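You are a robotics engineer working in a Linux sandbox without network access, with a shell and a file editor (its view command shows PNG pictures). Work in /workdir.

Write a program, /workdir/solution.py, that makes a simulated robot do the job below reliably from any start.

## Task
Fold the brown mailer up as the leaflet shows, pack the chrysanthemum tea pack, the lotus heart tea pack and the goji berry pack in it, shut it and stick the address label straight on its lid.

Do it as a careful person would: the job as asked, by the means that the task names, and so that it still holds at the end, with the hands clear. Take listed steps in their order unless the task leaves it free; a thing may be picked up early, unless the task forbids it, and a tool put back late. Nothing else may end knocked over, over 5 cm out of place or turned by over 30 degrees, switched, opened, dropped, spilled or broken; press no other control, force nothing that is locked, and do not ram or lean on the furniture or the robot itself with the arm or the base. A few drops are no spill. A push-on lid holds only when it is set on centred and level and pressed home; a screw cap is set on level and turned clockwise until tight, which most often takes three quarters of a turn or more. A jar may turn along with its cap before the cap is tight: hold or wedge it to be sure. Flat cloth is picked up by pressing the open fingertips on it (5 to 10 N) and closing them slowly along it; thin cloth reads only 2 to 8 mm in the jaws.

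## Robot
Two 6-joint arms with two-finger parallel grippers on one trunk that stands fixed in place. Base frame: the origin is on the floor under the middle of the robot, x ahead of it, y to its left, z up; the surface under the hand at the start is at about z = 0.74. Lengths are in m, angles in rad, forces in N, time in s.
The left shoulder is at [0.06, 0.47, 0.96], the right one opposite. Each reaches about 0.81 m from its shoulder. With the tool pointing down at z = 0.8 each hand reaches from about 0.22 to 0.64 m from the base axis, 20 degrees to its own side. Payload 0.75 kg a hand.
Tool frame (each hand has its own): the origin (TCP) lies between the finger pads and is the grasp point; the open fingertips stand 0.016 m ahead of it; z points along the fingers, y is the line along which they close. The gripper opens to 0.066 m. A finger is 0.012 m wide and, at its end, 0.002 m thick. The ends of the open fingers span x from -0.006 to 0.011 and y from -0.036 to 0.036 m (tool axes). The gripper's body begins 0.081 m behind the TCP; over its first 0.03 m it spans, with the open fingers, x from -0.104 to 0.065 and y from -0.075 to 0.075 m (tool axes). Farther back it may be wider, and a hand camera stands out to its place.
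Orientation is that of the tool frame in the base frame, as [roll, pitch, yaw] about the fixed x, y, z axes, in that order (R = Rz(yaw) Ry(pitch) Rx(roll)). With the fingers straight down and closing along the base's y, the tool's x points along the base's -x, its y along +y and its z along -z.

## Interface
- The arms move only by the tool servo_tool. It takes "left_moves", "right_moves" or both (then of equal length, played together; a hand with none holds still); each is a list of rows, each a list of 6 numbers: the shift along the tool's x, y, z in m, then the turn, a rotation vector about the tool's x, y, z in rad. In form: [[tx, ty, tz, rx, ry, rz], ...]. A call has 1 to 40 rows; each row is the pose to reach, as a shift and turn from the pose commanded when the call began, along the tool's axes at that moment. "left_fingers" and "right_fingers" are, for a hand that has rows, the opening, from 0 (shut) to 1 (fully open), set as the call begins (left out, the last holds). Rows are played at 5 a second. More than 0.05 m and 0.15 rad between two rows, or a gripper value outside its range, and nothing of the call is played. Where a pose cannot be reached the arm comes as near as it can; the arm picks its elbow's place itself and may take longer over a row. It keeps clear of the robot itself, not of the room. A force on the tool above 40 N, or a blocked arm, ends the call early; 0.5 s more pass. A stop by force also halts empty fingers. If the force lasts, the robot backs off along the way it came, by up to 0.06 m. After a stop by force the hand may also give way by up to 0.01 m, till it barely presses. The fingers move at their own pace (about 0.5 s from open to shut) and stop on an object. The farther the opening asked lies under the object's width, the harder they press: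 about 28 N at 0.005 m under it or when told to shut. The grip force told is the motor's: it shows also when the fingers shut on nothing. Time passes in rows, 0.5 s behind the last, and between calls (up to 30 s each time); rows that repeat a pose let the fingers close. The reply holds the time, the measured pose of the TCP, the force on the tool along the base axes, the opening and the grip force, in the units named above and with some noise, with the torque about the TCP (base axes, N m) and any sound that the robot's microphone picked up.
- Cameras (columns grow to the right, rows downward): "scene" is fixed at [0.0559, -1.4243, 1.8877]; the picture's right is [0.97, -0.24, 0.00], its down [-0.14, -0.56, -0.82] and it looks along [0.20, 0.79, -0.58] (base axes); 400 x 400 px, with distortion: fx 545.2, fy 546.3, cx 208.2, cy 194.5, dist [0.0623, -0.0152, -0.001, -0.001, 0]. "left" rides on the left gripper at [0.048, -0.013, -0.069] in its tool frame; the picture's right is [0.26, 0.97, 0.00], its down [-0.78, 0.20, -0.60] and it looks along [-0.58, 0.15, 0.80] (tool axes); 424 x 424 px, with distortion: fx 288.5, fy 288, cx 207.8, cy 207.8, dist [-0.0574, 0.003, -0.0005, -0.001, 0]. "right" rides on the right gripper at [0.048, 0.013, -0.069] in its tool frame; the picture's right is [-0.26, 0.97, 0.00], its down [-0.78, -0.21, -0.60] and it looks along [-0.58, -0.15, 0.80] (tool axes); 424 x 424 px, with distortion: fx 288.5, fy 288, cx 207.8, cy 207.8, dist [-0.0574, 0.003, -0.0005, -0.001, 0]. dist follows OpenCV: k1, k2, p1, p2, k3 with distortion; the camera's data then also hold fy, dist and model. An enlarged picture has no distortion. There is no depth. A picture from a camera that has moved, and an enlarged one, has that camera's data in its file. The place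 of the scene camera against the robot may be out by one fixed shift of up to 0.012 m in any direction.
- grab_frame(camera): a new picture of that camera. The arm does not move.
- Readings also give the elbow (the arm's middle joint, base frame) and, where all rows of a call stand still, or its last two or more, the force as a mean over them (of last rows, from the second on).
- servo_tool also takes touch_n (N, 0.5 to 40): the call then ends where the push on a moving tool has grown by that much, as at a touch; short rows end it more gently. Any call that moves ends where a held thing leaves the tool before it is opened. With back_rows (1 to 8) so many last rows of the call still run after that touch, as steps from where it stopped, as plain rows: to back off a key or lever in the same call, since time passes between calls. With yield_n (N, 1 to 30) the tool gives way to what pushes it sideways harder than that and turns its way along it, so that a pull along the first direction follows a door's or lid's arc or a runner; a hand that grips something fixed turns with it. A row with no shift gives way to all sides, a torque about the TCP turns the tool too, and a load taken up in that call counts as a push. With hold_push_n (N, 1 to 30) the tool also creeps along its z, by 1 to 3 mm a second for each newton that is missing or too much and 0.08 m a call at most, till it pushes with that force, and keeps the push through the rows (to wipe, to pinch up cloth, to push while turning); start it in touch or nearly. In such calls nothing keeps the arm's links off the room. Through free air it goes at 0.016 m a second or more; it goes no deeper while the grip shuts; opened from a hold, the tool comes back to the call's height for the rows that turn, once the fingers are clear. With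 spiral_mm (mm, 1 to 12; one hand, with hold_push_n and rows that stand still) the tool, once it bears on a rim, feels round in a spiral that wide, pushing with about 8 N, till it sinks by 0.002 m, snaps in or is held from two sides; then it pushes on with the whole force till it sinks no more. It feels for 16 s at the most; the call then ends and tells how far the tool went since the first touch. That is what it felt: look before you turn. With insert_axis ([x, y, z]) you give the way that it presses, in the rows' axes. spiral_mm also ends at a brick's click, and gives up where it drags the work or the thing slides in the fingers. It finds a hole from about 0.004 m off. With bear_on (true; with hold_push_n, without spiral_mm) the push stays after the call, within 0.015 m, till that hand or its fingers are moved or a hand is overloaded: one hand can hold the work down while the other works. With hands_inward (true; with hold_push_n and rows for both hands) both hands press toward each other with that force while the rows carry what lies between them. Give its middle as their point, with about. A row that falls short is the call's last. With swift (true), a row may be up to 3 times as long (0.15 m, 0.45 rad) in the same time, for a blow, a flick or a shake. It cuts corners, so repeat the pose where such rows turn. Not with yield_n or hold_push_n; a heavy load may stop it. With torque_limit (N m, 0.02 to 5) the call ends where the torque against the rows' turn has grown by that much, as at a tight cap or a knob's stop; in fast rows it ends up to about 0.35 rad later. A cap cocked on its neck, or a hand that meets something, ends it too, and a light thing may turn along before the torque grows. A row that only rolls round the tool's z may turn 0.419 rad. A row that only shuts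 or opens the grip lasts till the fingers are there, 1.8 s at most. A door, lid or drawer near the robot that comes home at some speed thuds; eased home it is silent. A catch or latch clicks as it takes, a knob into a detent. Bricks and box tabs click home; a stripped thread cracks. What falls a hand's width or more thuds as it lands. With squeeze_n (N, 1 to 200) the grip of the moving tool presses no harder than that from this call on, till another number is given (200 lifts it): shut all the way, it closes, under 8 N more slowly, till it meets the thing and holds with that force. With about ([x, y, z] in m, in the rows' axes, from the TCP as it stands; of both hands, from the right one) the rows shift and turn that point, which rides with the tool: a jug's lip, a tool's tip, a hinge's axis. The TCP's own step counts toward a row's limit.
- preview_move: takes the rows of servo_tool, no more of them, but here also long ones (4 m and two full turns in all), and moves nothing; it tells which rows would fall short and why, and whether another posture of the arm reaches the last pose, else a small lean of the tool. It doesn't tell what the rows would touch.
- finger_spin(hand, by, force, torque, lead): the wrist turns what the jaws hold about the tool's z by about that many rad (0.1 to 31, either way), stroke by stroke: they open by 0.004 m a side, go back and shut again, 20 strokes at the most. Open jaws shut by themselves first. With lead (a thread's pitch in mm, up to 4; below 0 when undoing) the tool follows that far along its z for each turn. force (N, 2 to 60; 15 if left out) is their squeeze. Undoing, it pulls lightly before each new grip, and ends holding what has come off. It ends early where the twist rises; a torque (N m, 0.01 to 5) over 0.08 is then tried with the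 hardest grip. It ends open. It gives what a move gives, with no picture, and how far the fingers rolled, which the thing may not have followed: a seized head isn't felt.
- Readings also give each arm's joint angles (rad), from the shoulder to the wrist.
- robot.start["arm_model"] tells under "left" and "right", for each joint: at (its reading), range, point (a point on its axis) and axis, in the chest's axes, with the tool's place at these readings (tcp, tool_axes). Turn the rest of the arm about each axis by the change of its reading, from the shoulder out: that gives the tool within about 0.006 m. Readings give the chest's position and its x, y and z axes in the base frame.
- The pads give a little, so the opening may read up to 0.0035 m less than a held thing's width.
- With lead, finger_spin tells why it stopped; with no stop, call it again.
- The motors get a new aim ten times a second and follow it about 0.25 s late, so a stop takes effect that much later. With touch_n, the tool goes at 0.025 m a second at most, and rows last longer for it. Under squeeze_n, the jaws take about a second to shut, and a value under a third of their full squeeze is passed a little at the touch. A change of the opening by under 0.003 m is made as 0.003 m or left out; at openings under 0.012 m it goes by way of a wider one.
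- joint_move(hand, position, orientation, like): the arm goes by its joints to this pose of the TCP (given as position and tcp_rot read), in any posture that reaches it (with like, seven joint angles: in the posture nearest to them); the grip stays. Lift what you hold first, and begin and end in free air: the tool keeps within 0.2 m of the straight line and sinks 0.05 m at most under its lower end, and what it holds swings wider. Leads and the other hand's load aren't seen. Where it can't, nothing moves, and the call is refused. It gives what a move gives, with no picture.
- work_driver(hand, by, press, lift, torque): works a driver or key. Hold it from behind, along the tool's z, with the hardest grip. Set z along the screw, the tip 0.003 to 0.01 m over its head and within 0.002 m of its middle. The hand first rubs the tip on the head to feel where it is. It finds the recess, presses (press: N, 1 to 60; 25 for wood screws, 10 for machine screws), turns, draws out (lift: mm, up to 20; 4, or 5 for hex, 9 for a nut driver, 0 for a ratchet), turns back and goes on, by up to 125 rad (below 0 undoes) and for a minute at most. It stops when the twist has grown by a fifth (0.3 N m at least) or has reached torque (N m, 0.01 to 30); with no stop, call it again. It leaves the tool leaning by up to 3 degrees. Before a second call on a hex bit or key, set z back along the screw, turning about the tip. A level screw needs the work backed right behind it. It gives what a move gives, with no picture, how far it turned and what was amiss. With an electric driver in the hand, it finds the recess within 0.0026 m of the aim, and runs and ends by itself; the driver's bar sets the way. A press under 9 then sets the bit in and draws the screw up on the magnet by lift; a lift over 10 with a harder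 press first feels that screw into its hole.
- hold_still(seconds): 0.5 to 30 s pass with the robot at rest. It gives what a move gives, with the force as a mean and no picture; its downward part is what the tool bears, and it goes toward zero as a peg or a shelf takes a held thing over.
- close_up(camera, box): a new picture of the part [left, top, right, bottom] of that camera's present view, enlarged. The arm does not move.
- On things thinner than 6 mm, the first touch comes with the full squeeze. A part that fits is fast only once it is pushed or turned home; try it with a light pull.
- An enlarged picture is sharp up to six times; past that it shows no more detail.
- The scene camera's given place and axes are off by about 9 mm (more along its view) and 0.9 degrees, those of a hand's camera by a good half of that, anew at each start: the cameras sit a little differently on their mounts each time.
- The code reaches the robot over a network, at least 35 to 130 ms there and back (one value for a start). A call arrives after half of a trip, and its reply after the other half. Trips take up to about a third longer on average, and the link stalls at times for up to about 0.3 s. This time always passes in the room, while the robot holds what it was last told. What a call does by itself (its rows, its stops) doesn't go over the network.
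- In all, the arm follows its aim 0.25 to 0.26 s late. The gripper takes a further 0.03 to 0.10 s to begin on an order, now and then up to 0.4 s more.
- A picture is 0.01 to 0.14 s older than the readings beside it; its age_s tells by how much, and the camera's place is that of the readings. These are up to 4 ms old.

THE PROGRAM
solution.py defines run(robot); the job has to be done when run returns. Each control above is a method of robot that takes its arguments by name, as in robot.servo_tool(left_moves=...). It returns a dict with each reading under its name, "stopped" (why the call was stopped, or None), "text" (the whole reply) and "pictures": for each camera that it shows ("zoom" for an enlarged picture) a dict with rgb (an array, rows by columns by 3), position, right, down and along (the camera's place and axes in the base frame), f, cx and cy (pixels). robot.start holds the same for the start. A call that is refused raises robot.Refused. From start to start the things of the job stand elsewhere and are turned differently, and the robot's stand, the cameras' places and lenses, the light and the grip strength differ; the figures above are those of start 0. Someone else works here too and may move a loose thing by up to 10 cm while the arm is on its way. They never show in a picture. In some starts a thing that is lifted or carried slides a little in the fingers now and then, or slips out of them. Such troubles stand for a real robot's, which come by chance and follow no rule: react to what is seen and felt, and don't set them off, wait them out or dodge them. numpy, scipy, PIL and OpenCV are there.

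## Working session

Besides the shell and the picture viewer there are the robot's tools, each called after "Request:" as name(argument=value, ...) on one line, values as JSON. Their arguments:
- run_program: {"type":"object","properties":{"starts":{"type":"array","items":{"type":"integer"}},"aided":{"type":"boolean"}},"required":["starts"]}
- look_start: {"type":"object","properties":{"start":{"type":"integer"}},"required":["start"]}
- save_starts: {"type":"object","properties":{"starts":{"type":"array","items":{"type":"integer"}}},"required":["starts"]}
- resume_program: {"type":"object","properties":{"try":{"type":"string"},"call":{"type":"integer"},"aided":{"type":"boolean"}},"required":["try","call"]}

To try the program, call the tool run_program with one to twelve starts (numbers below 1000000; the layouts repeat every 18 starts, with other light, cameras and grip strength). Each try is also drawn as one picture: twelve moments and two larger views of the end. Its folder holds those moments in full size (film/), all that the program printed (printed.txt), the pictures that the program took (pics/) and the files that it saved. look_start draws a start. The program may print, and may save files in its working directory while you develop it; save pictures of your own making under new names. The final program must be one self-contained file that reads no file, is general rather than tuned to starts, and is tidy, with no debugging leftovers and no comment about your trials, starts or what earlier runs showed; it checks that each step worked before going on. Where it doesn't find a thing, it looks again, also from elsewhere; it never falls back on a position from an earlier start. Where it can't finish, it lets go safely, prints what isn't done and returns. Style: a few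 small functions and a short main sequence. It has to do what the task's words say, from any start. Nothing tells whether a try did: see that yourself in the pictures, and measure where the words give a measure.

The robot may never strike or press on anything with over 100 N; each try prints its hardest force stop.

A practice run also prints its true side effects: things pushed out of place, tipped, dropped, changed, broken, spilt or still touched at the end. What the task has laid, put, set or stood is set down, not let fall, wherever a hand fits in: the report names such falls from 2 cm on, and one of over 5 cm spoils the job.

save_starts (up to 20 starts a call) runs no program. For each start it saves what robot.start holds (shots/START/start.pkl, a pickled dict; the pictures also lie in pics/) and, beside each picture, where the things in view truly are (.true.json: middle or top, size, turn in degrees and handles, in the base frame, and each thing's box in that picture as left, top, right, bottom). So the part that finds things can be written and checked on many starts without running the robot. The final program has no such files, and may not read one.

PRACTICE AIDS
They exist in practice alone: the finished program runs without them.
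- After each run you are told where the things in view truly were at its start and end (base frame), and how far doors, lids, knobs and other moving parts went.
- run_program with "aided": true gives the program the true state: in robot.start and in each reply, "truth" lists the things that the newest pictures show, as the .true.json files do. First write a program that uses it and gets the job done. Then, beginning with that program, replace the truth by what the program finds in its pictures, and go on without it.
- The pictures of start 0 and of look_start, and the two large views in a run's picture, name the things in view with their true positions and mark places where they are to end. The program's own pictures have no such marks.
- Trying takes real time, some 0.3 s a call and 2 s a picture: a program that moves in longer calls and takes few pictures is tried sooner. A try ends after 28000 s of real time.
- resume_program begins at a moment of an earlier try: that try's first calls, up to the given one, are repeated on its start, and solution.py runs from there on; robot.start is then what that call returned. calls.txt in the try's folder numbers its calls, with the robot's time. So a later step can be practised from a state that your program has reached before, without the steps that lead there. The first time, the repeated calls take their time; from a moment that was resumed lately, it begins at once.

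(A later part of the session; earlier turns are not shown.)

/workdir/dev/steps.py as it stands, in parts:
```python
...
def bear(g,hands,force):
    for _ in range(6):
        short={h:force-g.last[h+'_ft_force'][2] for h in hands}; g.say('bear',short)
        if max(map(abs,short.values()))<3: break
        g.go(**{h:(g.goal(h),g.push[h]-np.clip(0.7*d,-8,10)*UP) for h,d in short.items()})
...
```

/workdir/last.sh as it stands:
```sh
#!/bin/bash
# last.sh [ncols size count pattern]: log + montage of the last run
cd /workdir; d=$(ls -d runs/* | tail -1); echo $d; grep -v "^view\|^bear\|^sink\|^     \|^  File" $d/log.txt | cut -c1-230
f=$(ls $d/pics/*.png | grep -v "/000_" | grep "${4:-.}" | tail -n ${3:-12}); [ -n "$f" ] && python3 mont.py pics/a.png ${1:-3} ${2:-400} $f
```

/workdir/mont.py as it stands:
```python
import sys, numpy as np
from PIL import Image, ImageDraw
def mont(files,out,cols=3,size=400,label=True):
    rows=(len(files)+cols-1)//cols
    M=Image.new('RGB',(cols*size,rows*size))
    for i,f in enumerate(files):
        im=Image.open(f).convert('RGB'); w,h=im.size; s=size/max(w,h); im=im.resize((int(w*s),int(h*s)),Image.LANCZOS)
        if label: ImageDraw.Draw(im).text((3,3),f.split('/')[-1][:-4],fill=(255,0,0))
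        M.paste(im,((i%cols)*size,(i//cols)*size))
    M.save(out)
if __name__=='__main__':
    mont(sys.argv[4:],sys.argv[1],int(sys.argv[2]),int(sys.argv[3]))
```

Request:
resume_program(try="050_start3", call=405, aided=true)

```text
start 3: the program ran to its end; ended at 549 s after 18 calls; force stops 1, the hardest at 40 N; side effects: tp box left dust is still touched; tp chrysanthemum is still touched; tp box lid is still touched; picture: runs/051_start3/film.png
truly, at the start (base frame, m): brown mailer middle [0.328, -0.001, 0.741], turned -94.0 degrees; chrysanthemum tea pack middle [0.521, 0.203, 0.756], turned -4.0 degrees; brown mailer inside top [0.332, -0.001, 0.743], turned -94.0 degrees; lotus heart tea pack middle [0.532, 0.29, 0.756], turned -11.0 degrees; goji berry pack middle [0.543, 0.378, 0.756], turned -5.0 degrees; address label middle [0.382, -0.39, 0.815], turned -79.0 degrees; brown mailer left inner wall middle [0.34, 0.201, 0.742], turned to -0.0 degrees (shut 90.0, open 0.0); brown mailer left wall top middle [0.338, 0.165, 0.742], turned to -0.0 degrees (shut 90.0, open 0.0); brown mailer left outer wall middle [0.336, 0.13, 0.741], turned to 0.0 degrees (shut 90.0, open 0.0); brown mailer right front ear middle [0.23, -0.117, 0.741], turned to -0.0 degrees (shut 90.0, open 0.0); brown mailer right outer wall middle [0.32, -0.132, 0.741], turned to 0.0 degrees (shut 90.0, open 0.0); brown mailer front wall middle [0.237, 0.005, 0.741], turned to 0.0 degrees (shut 90.0, open 0.0); brown mailer right wall top middle [0.318, -0.168, 0.741], turned to -0.0 degrees (shut 90.0, open 0.0); brown mailer left back ear middle [0.425, 0.114, 0.741], turned to 0.0 degrees (shut 90.0, open 0.0); brown mailer left front ear middle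 [0.245, 0.125, 0.741], turned to -0.0 degrees (shut 90.0, open 0.0); brown mailer right inner wall middle [0.316, -0.203, 0.741], turned to -0.0 degrees (shut 90.0, open 0.0)
truly, at the end (base frame, m): brown mailer middle [0.252, -0.14, 0.742], turned -82.0 degrees; chrysanthemum tea pack middle [0.343, -0.038, 0.82], turned 3.0 degrees; brown mailer inside top [0.256, -0.139, 0.743], turned -82.0 degrees; lotus heart tea pack middle [0.532, 0.29, 0.756], turned -11.0 degrees; goji berry pack middle [0.543, 0.378, 0.756], turned -5.0 degrees; address label middle [0.382, -0.39, 0.815], turned -79.0 degrees; brown mailer left lid wing middle [0.276, -0.024, 0.862], turned to 1.6 degrees (shut 90.0, open 0.0); brown mailer tuck flap middle [0.267, -0.137, 0.944], turned to -0.2 degrees (shut 90.0, open 0.0); brown mailer left wall top middle [0.239, -0.045, 0.806], turned to 92.3 degrees (shut 90.0, open 0.0); brown mailer left inner wall middle [0.239, -0.049, 0.774], turned to 87.0 degrees (shut 90.0, open 0.0); brown mailer left outer wall middle [0.238, -0.042, 0.774], turned to 89.6 degrees (shut 90.0, open 0.0); brown mailer lid middle [0.292, -0.134, 0.862], turned to 15.9 degrees (shut 90.0, open 0.0); brown mailer back wall middle [0.31, -0.131, 0.774], turned to 91.2 degrees (shut 90.0, open 0.0); brown mailer right lid wing middle [0.308, -0.244, 0.863], turned to -1.3 degrees (shut 90.0, open 0.0); brown mailer right wall top middle [0.265, -0.234, 0.808], turned to 80.6 degrees (shut 90.0, open 0.0); brown mailer front wall middle [0.193, -0.148, 0.774], turned to 89.7 degrees (shut 90.0, open 0.0)
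truly, parts that move: brown mailer left inner wall turns from 90 (shut) to 0 (open) degrees: -0 at the start, -0 to 87 on the way, 87 at the end; brown mailer left wall top turns from 90 (shut) to 0 (open) degrees: -0 at the start, -0 to 93.6 on the way, 92.3 at the end; brown mailer left outer wall turns from 90 (shut) to 0 (open) degrees: 0 at the start, 0 to 90 on the way, 89.6 at the end; brown mailer right front ear turns from 90 (shut) to 0 (open) degrees: -0 at the start, -0 to 90 on the way, 89.5 at the end; brown mailer right outer wall turns from 90 (shut) to 0 (open) degrees: 0 at the start, 0 to 90.4 on the way, 89.6 at the end; brown mailer front wall turns from 90 (shut) to 0 (open) degrees: 0 at the start, 0 to 91.2 on the way, 89.7 at the end; brown mailer right wall top turns from 90 (shut) to 0 (open) degrees: -0 at the start, -1.2 to 99.5 on the way, 80.6 at the end; brown mailer left back ear turns from 90 (shut) to 0 (open) degrees: 0 at the start, 0 to 89.6 on the way, 89.5 at the end
```

```bash
cd /workdir && cat > f.sh <<'E'
sed 's/bear[LR]=[89][09] //g;s/fear[LR]=[89][09] //g;s/inner[LR]=8[5-9] //g;s/outer[LR]=[89][09] //g;s/top[LR]=9. *//g' | cut -c1-170
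E
chmod +x f.sh; ./last.sh 4 400 12 "left\|right" | ./f.sh | tail -45
```

```text
runs/051_start3
top #410 r[ -1 -93 70] F[ 2 2 13] box[0 0]0 back=89 front=90 innerR=99 topR=80
at #418 l[197 236 14] F[ 2 -1 2] box[ 0 -1]0 back=90 front=89 innerR=99 topR=81
grip 0.0442 5.8
[-2.0, 1.9, -3.7]
FLY? 420 {'l.moto-tuck': -12, 'l.rail-tuck': -16, 'l.d405-tuck': -3, 'l.fing-tuck': -15, 'l.fing-wingL': -11, 'l.fing-lid': -9, 'l.cam-tuck': -11}
STOP stopped in row 4 (left hand): the force on the tool passed its limit at 40 N (the readings are from after the stop); the commanded pose is now the measured one
Traceback (most recent call last):
<run_path>.Stopped: stopped in row 4 (left hand): the force on the tool passed its limit at 40 N (the readings are from after the stop); the commanded pose is now the mea
```

```bash
cd /workdir; ls; wc -l dev/*.py
```

```text
__pycache__
dev
f.sh
geo.py
last.sh
mk.sh
mont.py
pics
runs
shots
solution.py
start0
     5 dev/an.py
    13 dev/an1.py
    21 dev/an10.py
    29 dev/an11.py
    11 dev/an12.py
    15 dev/an13.py
     9 dev/an14.py
    10 dev/an15.py
    15 dev/an2.py
    12 dev/an3.py
    12 dev/an4.py
    45 dev/an5.py
    33 dev/an6.py
     8 dev/an7.py
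    39 dev/an8.py
    18 dev/an9.py
   240 dev/core.py
    85 dev/dev.py
     5 dev/e.py
    17 dev/e1.py
    25 dev/e10.py
    11 dev/e2.py
    23 dev/e3.py
    24 dev/e4.py
    21 dev/e5.py
    11 dev/e6.py
    23 dev/e7.py
    19 dev/e8.py
    31 dev/e9.py
    13 dev/kin0.py
    12 dev/lay.py
     8 dev/lg.py
   107 dev/lib.py
    22 dev/model.py
    13 dev/p1.py
   102 dev/plan.py
    31 dev/sel.py
   168 dev/steps.py
    61 dev/steps_v1.py
    13 dev/tmp_steps.py
    16 dev/trial.py
    78 dev/vis0.py
    79 dev/viz.py
  1553 total
```

```bash
cd /workdir; cat dev/core.py dev/model.py
```

```text
import numpy as np, cv2
from scipy.spatial.transform import Rotation as Ro
SIDE={'left':1,'right':-1}
OTHER={'left':'right','right':'left'}
inv=np.linalg.inv; norm=np.linalg.norm; rad=np.radians; deg=np.degrees
def Rz(a): c,s=np.cos(a),np.sin(a); return np.array([[c,-s,0],[s,c,0],[0,0,1.]])
def Ry(a): c,s=np.cos(a),np.sin(a); return np.array([[c,0,s],[0,1,0],[-s,0,c]])
def Rx(a): c,s=np.cos(a),np.sin(a); return np.array([[1,0,0],[0,c,-s],[0,s,c]])
def T(R=np.eye(3),p=(0,0,0)):
    M=np.eye(4); M[:3,:3]=R; M[:3,3]=p; return M
def expT(x): return T(cv2.Rodrigues(np.array(x[3:],float))[0],x[:3])
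def logT(M): return np.r_[M[:3,3],Ro.from_matrix(M[:3,:3]).as_rotvec()]
def app(M,P): return np.asarray(P)@M[:3,:3].T+M[:3,3]
def unit(v): v=np.array(v,float); return v/norm(v)
def tool(z,x):
    z=unit(z); x=np.array(x,float); x=unit(x-z*(x@z)); return np.column_stack([x,np.cross(z,x),z])
def elev(az,el): return np.array([np.cos(rad(az))*np.cos(rad(el)),np.sin(rad(az))*np.cos(rad(el)),-np.sin(rad(el))])
def interp(A,B,ds=0.02,da=0.12,n=None):
    rv=logT(inv(A)@B)[3:]; d=B[:3,3]-A[:3,3]
    if n is None: n=max(1,int(np.ceil(max(norm(d)/ds,norm(rv)/da))))
    return [T(A[:3,:3]@cv2.Rodrigues(rv*k/n)[0],A[:3,3]+d*k/n) for k in range(1,n+1)]
LIM=np.array([[-3.054,3.054],[-1.815,1.2217],[0.035,3.1067],[-3.054,3.054],[-1.8326,2.199],[-3.054,3.054]])
def chain(hand,q):
    s=-SIDE[hand]; B=Rz(s*q[0]); sh=np.array([0.06,-s*0.47,0.96]); el=sh+B@Ry(q[1])@[0.0595,0,0.3]; F=B@Ry(q[1]+q[2]); w=el+F@[0,0,0.3]
    R=F@Rz(s*q[3])@Ry(q[4])@Rz(s*q[5])
    return T(R,w+0.1998*R[:,2]),sh,el,w
def fk(hand,q): return chain(hand,q)[0]
def ik(hand,M,near=None):
    s=-SIDE[hand]; R=M[:3,:3]; w=M[:3,3]-0.1998*R[:,2]-[0.06,-s*0.47,0.96]
    a=np.arctan2(w[1],w[0]); L=np.hypot(0.0595,0.3); b=np.arctan2(0.0595,0.3); c=(w@w-L*L-0.09)/(2*L*0.3)
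    if abs(c)>1: return None
    e=np.arccos(c); q1=np.arctan2(np.hypot(w[0],w[1]),w[2])-np.arctan2(0.3*np.sin(e),L+0.3*np.cos(e))-b
    W=(Rz(a)@Ry(q1+e+b)).T@R
    Q=[np.array([s*a,q1,e+b,s*np.arctan2(g*W[1,2],g*W[0,2]),g*np.arccos(np.clip(W[2,2],-1,1)),s*np.arctan2(g*W[2,1],-g*W[2,0])]) for g in (1,-1)]
    if near is None: return Q[0]
    return min((near+(q-near+np.pi)%(2*np.pi)-np.pi for q in Q),key=lambda q:np.abs(q-near).sum())
def okq(q,m=0.05): return q is not None and (q>LIM[:,0]+m).all() and (q<LIM[:,1]-m).all()
def gravity(h,q):
    M,sh,el,w=chain(h,q); d=Rz(-SIDE[h]*q[0])[:,0]
    return 9.81*((0.6*(el-sh)+0.75*((el+w)/2-sh)+0.9*(w+0.1*M[:3,2]-sh))@d)
def friction(h,q):
    g=gravity(h,q); return np.array([2.,5+1.4*g,8,1.5,3,2.5])/1000,np.array([0,2.6*g-10,0,0,0,0])/1000
class Unreachable(Exception): pass
class Stopped(Exception): pass
DOWN=tool([0,0,-1],[-1,0,0])
STIFF=np.array([160,260,400,70,110,20.]); TIP=np.array([0.003,0,0.0155]); NONE=np.zeros(3)
def jac(h,q):
    t=app(fk(h,q),TIP); return np.array([(app(fk(h,q+1e-6*d),TIP)-t)/1e-6 for d in np.eye(6)]).T
class Rig:
    def __init__(s,robot):
        s.robot=robot; s.last=robot.start; s.clicks=0
        s.off={h:np.zeros(6) for h in SIDE}; s.mount={}; s.lag={h:np.zeros((2,6)) for h in SIDE}; s.way={h:np.zeros(6) for h in SIDE}
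        s.cmd={h:T(DOWN,s.read(h)[:3,3]) for h in SIDE}; s.aim={h:s.readq(h) for h in SIDE}; s.push={h:NONE for h in SIDE}
    def call(s,name,**k):
        r=getattr(s.robot,name)(**k)
        if 'left_position' in r: s.last=r
        s.clicks+=str(r.get('heard')).count('click')
        return r
    def read(s,h): return T(Ro.from_euler('xyz',s.last[h+'_tcp_rot']).as_matrix(),s.last[h+'_position'])
    def readq(s,h):
        q=np.delete(s.last[h+'_joint angles'],2); p=ik(h,s.read(h),q)
        return p if p is not None and np.abs(p-q).max()<0.02 else q
    def q(s,h): return s.readq(h)+s.off[h]
    def pose(s,h): return fk(h,s.q(h))
    def goal(s,h): return fk(h,s.aim[h]+s.off[h])
    def here(s,h): return [(s.aim[h]+s.off[h],s.push[h])]
    def playq(s,paths,**k):
        n=max(map(len,paths.values())); cmds={}; aims={}
        for h,p in paths.items():
            cmds[h]=[]; aims[h]=[]; a=s.aim[h]; way=s.way[h]; p0=s.push[h]
            for q,push in list(p)+[p[-1]]*(n-len(p)):
                J=jac(h,q); q=q-s.off[h]; way=np.clip(way+(q-a+J.T@(push-p0)/STIFF*0.15)/0.003,-1,1); a=q; p0=push; F,sag=friction(h,q)
                lag=s.lag[h]; cmds[h].append(fk(h,q+J.T@push/STIFF+F*way-sag+lag[0]*(1-way)/2+lag[1]*(1+way)/2)); aims[h].append((a,way,push))
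        rows=[]; at=dict(s.cmd)
        for i in range(n):
            m=max(len(interp(at[h],cmds[h][i],0.048,0.145)) for h in paths); parts={h:interp(at[h],cmds[h][i],n=m) for h in paths}
            rows+=[(i,{h:parts[h][j] for h in paths}) for j in range(m)]; at=rows[-1][1]
        for i in range(0,len(rows),40):
            part=rows[i:i+40]
            r=s.call('servo_tool',**k,**{h+'_moves':[logT(inv(s.cmd[h])@c[h]).tolist() for _,c in part] for h in paths})
            for h in paths: s.cmd[h]=part[-1][1][h]; s.aim[h],s.way[h],s.push[h]=aims[h][part[-1][0]]
            if 'out of reach' in r['text'] and not r['stopped']:
                s.say('SHORT',[l for l in r['text'].split('\n') if 'out of reach' in l]); [s.sync(h) for h in paths]
            if r['stopped']:
                s.say('STOP',r['stopped'])
                for h in paths: s.cmd[h]=s.read(h); s.aim[h]=s.readq(h); s.way[h]=np.zeros(6); s.push[h]=NONE
                if 'left the tool' not in r['stopped']: raise Stopped(r['stopped'])
                row=int(r['stopped'].split('row ')[1].split()[0]); j=part[min(row,len(part))-1][0]
                return s.playq({h:list(p[min(j,len(p)-1):]) for h,p in paths.items()},**k)
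        return True
    def line(s,h,goals,ds=0.025,da=0.12):
        A=s.goal(h); q,F=s.here(h)[0]; out=[]
        for B in goals if isinstance(goals,list) else [goals]:
            B,G=B if isinstance(B,tuple) else (B,NONE); G=np.array(G,float); n=max(len(interp(A,B,ds,da)),int(np.ceil(norm(G-F)/6)))
            for i,M in enumerate(interp(A,B,n=n)):
                q=ik(h,M,q)
                if q is None or not okq(q-s.off[h],0.0): raise Unreachable(f'{h} {M[:3,3]} {q}')
                out.append((q,F+(G-F)*(i+1)/n))
            A=B; F=G
        return out
    def swing(s,h,goals,ds=0.04,da=0.135):
        qa=s.aim[h]+s.off[h]; out=[]
        for G in goals if isinstance(goals,list) else [goals]:
            qb=ik(h,G) if G.ndim==2 else G
            if not okq(qb,0.0): raise Unreachable(f'{h} {G} {qb}')
            Q=np.linspace(qa,qb,41); P=[fk(h,q) for q in Q]; cost=np.cumsum([0]+[max(norm(d[:3])/ds,norm(d[3:])/da) for d in (logT(inv(a)@b) for a,b in zip(P,P[1:]))])
            n=max(1,int(np.ceil(cost[-1]))); out+=[(qa+(qb-qa)*t,NONE) for t in np.interp(np.arange(1,n+1)/n*cost[-1],cost,np.linspace(0,1,41))]; qa=qb
        return out
    def go(s,ds=0.025,da=0.12,**k): return s.playq({h:s.line(h,k.pop(h),ds,da) for h in SIDE if h in k},**k)
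    def fly(s,**k): return s.playq({h:s.swing(h,k.pop(h)) for h in SIDE if h in k},**k)
    def grip(s,n=2,**k): return s.playq({h:s.here(h)*n for h in k},**{h+'_fingers':w for h,w in k.items()})
    def trim(s,*hands,n=4,tol=0.0012):
        for i in range(n):
            todo=[h for h in hands if norm(s.pose(h)[:3,3]-s.goal(h)[:3,3])>tol]
            if not todo: break
            for h in todo:
                e=s.aim[h]-s.readq(h); way=s.way[h]
                for k,d in enumerate((-1,1)): s.lag[h][k]=np.clip(s.lag[h][k]+e*(way*d>0.9)*[1,1,1,0.5,1,0.5],-0.02,0.02)
                s.way[h]=np.where((e*way<0.9*np.abs(e))&(np.abs(e)>[.002,.002,.002,.01,.003,.02]),np.sign(e),way)
            s.playq({h:s.here(h) for h in todo})
    def ease(s,*hands):
        for h in hands: s.way[h]=np.zeros(6)
        s.playq({h:s.here(h) for h in hands})
    def sync(s,h):
        M=s.read(h); p=M[:3,3].round(4); r=Ro.from_matrix(M[:3,:3]).as_euler('xyz').round(3)
        s.call('joint_move',hand=h,position=p.tolist(),orientation=r.tolist()); s.cmd[h]=T(Ro.from_euler('xyz',r).as_matrix(),p); s.aim[h]=ik(h,s.cmd[h],s.readq(h)); s.way[h]=np.zeros(6); s.push[h]=NONE
    def pic(s,cam): return s.call('grab_frame',camera=cam)['pictures'][cam]
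    def say(s,*a): pass
# ---- vision
def camT(c): return T(Ro.from_matrix(np.column_stack([c['right'],c['down'],c['along']])).as_matrix(),c['position'])
def proj(c,Pc):
    x=Pc[...,0]/Pc[...,2]; y=Pc[...,1]/Pc[...,2]
    if 'dist' in c:
        k1,k2,p1,p2,k3=c['dist']; r=np.minimum(x*x+y*y,2.); g=1+k1*r+k2*r*r+k3*r**3
        x,y=x*g+2*p1*x*y+p2*(r+2*x*x),y*g+p1*(r+2*y*y)+2*p2*x*y
    return np.stack([c['cx']+c['f']*x,c['cy']+c.get('fy',c['f'])*y],-1)
HALF=[(-113,0),(-115,6.5),(-119,10),(-124,11),(-124,95),(-122,96),(-120.3,124.3),(-106,150),(-66.5,150),(-62.6,146),None,
 (-60.4,152),(-60.4,163.4),None,(-56.3,165),(-53.3,233.5),(-43,233.5),None,(-19.3,233.5),(19.3,233.5),None,(43,233.5),(53.3,233.5),(56.3,165),None,(60.4,163.4),(60.4,152),None,
 (62.6,146),(66.5,150),(106,150),(120.3,124.3),(121.7,102),None,(128.2,96.5),(131.7,105),(138,114),(148,124.3),(162,135),(174.6,142.8),(211.7,142.8),(232,87.6),None,(240,82.5),(275,82.5),(282.3,81),(290.4,75.8),(295,69),(297.3,60),(297.3,0),None,
 (18.5,89.2),(43.5,89.2),(43.5,94.2),(18.5,94.2),(18.5,89.2),None,(-43.5,89.2),(-18.5,89.2),(-18.5,94.2),(-43.5,94.2),(-43.5,89.2)]
def outline(step=4):
    P=[];N=[];K=[]
    for i,(a,b) in enumerate(zip(HALF,HALF[1:])):
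        if a is None or b is None: continue
        a=np.array(a,float);b=np.array(b,float);L=np.linalg.norm(b-a);n=max(1,int(L/step)); d=(b-a)/L
        for t in (np.arange(n)+.5)/n:
            for s in (1,-1):
                p=a+t*(b-a); P.append([p[0]/1000,s*p[1]/1000,0.003]); N.append([-d[1],s*d[0],0]); K.append(i>=len(HALF)-11)
    return np.array(P),np.array(N),np.array(K)
OP,ON,OK=outline()
def samp(im,p): p=p.astype(np.float32); return cv2.remap(im,p[...,0],p[...,1],cv2.INTER_LINEAR,borderMode=cv2.BORDER_REPLICATE)
def feat(c):
    f=c['rgb'].astype(np.float32); return f[...,0]*0.7+f[...,1]*0.3-f[...,2], f.max(2)
def fitcam(c,CB,sig=(0.01,)*3+(0.06,)*3,coarse=40,mask=None):
    F,V=feat(c); F=cv2.GaussianBlur(F,(0,0),0.7); H,W=F.shape; CB0=CB.copy(); sig=np.array(sig)
    def pts(CB):
        Pc=app(CB,OP); p=proj(c,Pc); t=proj(c,app(CB,OP+1e-4*np.cross(ON,[0,0,1])))-p; n=np.stack([-t[:,1],t[:,0]],1); n/=np.linalg.norm(n,axis=1)[:,None]+1e-12
        n*=np.sign(((proj(c,app(CB,OP+1e-4*ON))-p)*n).sum(1))[:,None]
        ok=(Pc[:,2]>0.03)&(np.abs(Pc[:,:2]/Pc[:,2:]).max(1)<1)&(p>3).all(1)&(p<W-4).all(1)
        return p,n,ok
    if coarse:
        G=cv2.GaussianBlur(F,(0,0),2.5); gx=cv2.Sobel(G,-1,1,0)/8; gy=cv2.Sobel(G,-1,0,1)/8; g=np.hypot(gx,gy); k=(cv2.erode(V,np.ones((9,9)))>25)/(g+2); gx*=k;gy*=k
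        best=(-1,)
        d=np.stack(np.meshgrid(np.arange(-coarse,coarse+1,2),np.arange(-coarse,coarse+1,2)),-1).reshape(-1,2)
        for rz in np.arange(-0.09,0.091,0.03):
            M=T(Rz(rz))@CB; p,n,ok=pts(M); ok&=~OK
            if ok.sum()<10: continue
            q=p[ok][None]+d[:,None]; s=-(samp(gx,q)*n[ok,0]+samp(gy,q)*n[ok,1]).sum(1); i=s.argmax()
            if s[i]>best[0]: best=(s[i],T(Ry(d[i,0]/c['f']*0.85)@Rx(-d[i,1]/c['f']*0.85))@M)
        if best[0]>0: CB=best[1]
    for rng in [12,10,8,6,4,3,3,2.5,2.5]:
        p,n,ok=pts(CB)
        if rng>4: ok&=~OK
        if ok.sum()<10: return None
        s=np.arange(-rng-1,rng+1.01,0.5); q=p[ok,None]+n[ok,None]*s[None,:,None]; f=samp(F,q); g=f[:,:-4]-f[:,4:]; s=s[2:-2]
        i=np.clip((g*np.exp(-0.3*(s/rng)**2)).argmax(1),1,len(s)-2); r=np.arange(len(i)); a,b_,d=g[r,i-1],g[r,i],g[r,i+1]
        off=s[i]+0.25*np.clip((a-d)/(a-2*b_+d-1e-6),-2,2); e=p[ok]+n[ok]*off[:,None]
        w=np.clip((b_-5)/10,0,1)*(samp(V,(e+n[ok]*7)[None])[0]>35)
        for it in range(2):
            p0=proj(c,app(CB,OP[ok])); res=((e-p0)*n[ok]).sum(1)
            J=np.stack([((proj(c,app(expT(1e-5*np.eye(6)[k])@CB,OP[ok]))-p0)*n[ok]).sum(1)/1e-5 for k in range(6)],1)
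            ww=w/(1+(res/(rng/5))**2)**2/1.0**2; x0=logT(CB@inv(CB0)); A=J.T@(J*ww[:,None])+np.diag(1/sig**2)
            CB=expT(np.linalg.solve(A,J.T@(ww*res)-x0/sig**2))@CB
    good=(w>0.5)&(np.abs(res)<1)
    return dict(CB=CB,n=int(good.sum()),of=int((w>0.5).sum()),rms=np.sqrt(np.mean(res[good]**2)),info=A,P=OP[ok][good],e=e[good],nn=n[ok][good])

def finger_edges(w):
    out=[]; t=np.linspace(0.12,0.9,10)[:,None]
    for s in (1,-1):
        A=np.array([0.008,s*(w/2+0.002),0.0155]); Ai=np.array([0.008,s*w/2,0.0155]); Bi=np.array([-0.0018,s*w/2,0.0155]); mid=np.array([0.003,s*(w/2+0.003),0])
        out+=[(a+t*(b-a),mid) for a,b in [(A,A+0.035*np.array([0.198,s*0.442,-1])),(Ai,Bi),(Bi,Bi+0.04*np.array([-0.364,s*0.101,-1]))]]
    return out
def fit_fingers(pics,X,w):
    """camera mount from the outline of the open fingers; returns mount and information"""
    c=pics[0]; V=cv2.GaussianBlur(np.mean([p['rgb'].mean(2) for p in pics],0).astype(np.float32),(0,0),0.7); E=finger_edges(w); P=np.vstack([e for e,m in E]); x=np.zeros(6)
    prior=np.diag(1/np.array([.005]*3+[.012]*3)**2); at=lambda x,P:proj(c,app(inv(X@expT(x)),P))
    for rng in [45,30,20,12,6,4,3]:
        p=at(x,P); N=[]
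        for e,m in E:
            a=at(x,e); d=a[-1]-a[0]; n=unit([-d[1],d[0]]); N+=[n*np.sign(n@(a[0]-at(x,m)))]*len(e)
        N=np.array(N); s=np.arange(-rng,rng+.1,.25); f=samp(V,p[:,None]+N[:,None]*s[None,:,None]); g=(f[:,8:]-f[:,:-8])*(f[:,:-8]<90)
        off=s[4:-4][g.argmax(1)]; w=(g.max(1)>15)&(p>3).all(1)&(p<V.shape[0]-4).all(1)
        J=np.stack([((at(x+1e-5*d,P)-p)*N).sum(1)/1e-5 for d in np.eye(6)],1); dx=np.zeros(6)
        for it in range(5):
            ww=w/(1+((off-J@dx)/(rng/5))**2)/(1+rng/5)**2; A=J.T@(J*ww[:,None]); dx=np.linalg.solve(A+prior,J.T@(ww*off)-prior@x)
        x=x+dx
    return X@expT(x),A
def nominal_mount(h):
    s=SIDE[h]; return T(Ro.from_matrix([[0.256*s,-0.7758,-0.5767],[0.9667,0.2055*s,0.1525*s],[0,-0.5966,0.8026]]).as_matrix(),[0.0478,-0.0127*s,-0.0696])
def planar(x): return T(Rz(x[2]),[x[0],x[1],0])
def solve_calibration(views,fingers,B0):
    sig=np.r_[.05,.05,.2,np.tile([.015,.005,.008,.025,.04,.02,.005,.005,.005,.012,.012,.012],2)]; x=np.zeros(27); at={'left':3,'right':15}
    def errors(x):
        out=[]
        for h,q,f in views:
            o=at[h]; out.append(logT(inv(fk(h,q+x[o:o+6])@nominal_mount(h)@expT(x[o+6:o+12]))@B0@planar(x)@inv(f['CB'])))
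        return out+[logT(inv(fingers[h][0])@nominal_mount(h)@expT(x[at[h]+6:at[h]+12])) for h in SIDE]
    W=[inv(inv(f['info'])*0.3+np.diag([2e-7]*3+[2e-6]*3)) for h,q,f in views]+[fingers[h][1] for h in SIDE]
    for it in range(7):
        e=np.array(errors(x))
        if it<3: J=np.stack([(np.array(errors(x+1e-5*d))-e)/1e-5 for d in np.eye(27)],2)
        A=np.diag(1/sig**2); g=-x/sig**2; chi=[a@w@a for a,w in zip(e,W)]
        for a,j,w,c in zip(e,J,W,chi): w=w/(1+c/15*(it>1)); A+=j.T@w@j; g-=j.T@w@a
        x+=np.linalg.solve(A,g)
    return B0@planar(x),{h:x[at[h]:at[h]+6] for h in SIDE},{h:nominal_mount(h)@expT(x[at[h]+6:at[h]+12]) for h in SIDE},np.array(chi)
LOOKS=[((0.30,-0.14,1.02),150,68,180),((0.34,-0.17,0.91),140,45,180),((0.38,-0.17,0.91),160,45,270),((0.29,-0.29,0.89),90,48,240),((0.35,-0.13,0.93),80,80,210),((0.33,-0.15,0.92),350,52,330)]
def mirror(M,h): 
    if h=='right': return M
    S=np.diag([1.,-1,1,1]); return S@M@S
def calibrate(g,B0):
    views=[]; pics={h:[] for h in SIDE}
    for p,az,el,a in LOOKS:
        M=T(tool(elev(az,el),elev(a,0)),p); g.fly(left=mirror(M,'left'),right=M,left_fingers=1,right_fingers=1); g.call('hold_still',seconds=0.5)
        for h in SIDE:
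            c=g.pic(h); pics[h].append(c); f=fitcam(c,inv(camT(c))@B0)
            g.say('view',h,f and (f['n'],f['of']))
            if f and f['n']>60 and f['n']>0.85*f['of']: views.append((h,g.readq(h),f))
    fingers={h:fit_fingers(pics[h],nominal_mount(h),g.last[h+'_width']) for h in SIDE}
    B,g.off,g.mount,chi=solve_calibration(views,fingers,B0); g.say('calib',chi.round(0),g.off,logT(inv(B0)@B))
    return B
# ---- mailer model (mm in the flat blank; u toward the lid, v to the left)
def both(half): return half+[(u,-v) for u,v in half[::-1]]
PANELS={'base':(None,None,None,both([(-59,98.2),(59,98.2)])),
 'front':('base',(-59,0),(-1,0),both([(-113,0.1),(-115,6.5),(-119,10),(-124,11),(-124,95),(-59,95)])),
 'back':('base',(59,0),(1,0),both([(59,95),(124,95)])),
 'lid':('back',(124,0),(1,0),both([(124,87),(238.7,87)])),
 'tuck':('lid',(238.7,0),(1,0),both([(238.7,82.5),(275,82.5),(282.3,81),(290.4,75.8),(295,69),(297.3,60)]))}
for s_,n_ in ((1,'L'),(-1,'R')):
    ear=[(62.6,95),(62.6,146),(66.5,150),(106,150),(120.3,124.3),(122,95)]
    for name,parent,v,shape in [('fear','front',95,[(-u,v) for u,v in ear[::-1]]),('bear','back',95,ear),
        ('wing','lid',87,[(126.5,87),(128.2,96.5),(131.7,105),(138,114),(148,124.3),(162,135),(174.6,142.8),(211.7,142.8),(232,87)]),
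        ('outer','base',98.2,[(-60.4,98.2),(-60.4,163.4),(60.4,163.4),(60.4,98.2)]),('top','outer'+n_,163.4,[(-56.4,163.4),(-56.1,170.2),(56.1,170.2),(56.4,163.4)]),
        ('inner','top'+n_,170.2,[(-56.1,170.2),(-53.3,233.5),(53.3,233.5),(56.1,170.2)])]:
        PANELS[name+n_]=(parent,(0,s_*v),(0,s_),[(a,s_*b) for a,b in shape[::s_]])
HINGES=list(PANELS)[1:]
def frames(angles):
    F={'base':np.eye(4)}
    for name in HINGES:
        parent,at,out,_=PANELS[name]; R=cv2.Rodrigues(np.array([out[1],-out[0],0.])*rad(angles.get(name,0)))[0]; c=np.array([*at,1.5])/1000
        F[name]=F[parent]@T(R,c-R@c)
    return F
def spot(angles,panel,u,v,z=0): return app(frames(angles)[panel],np.array([u,v,z])/1000)*1000
```

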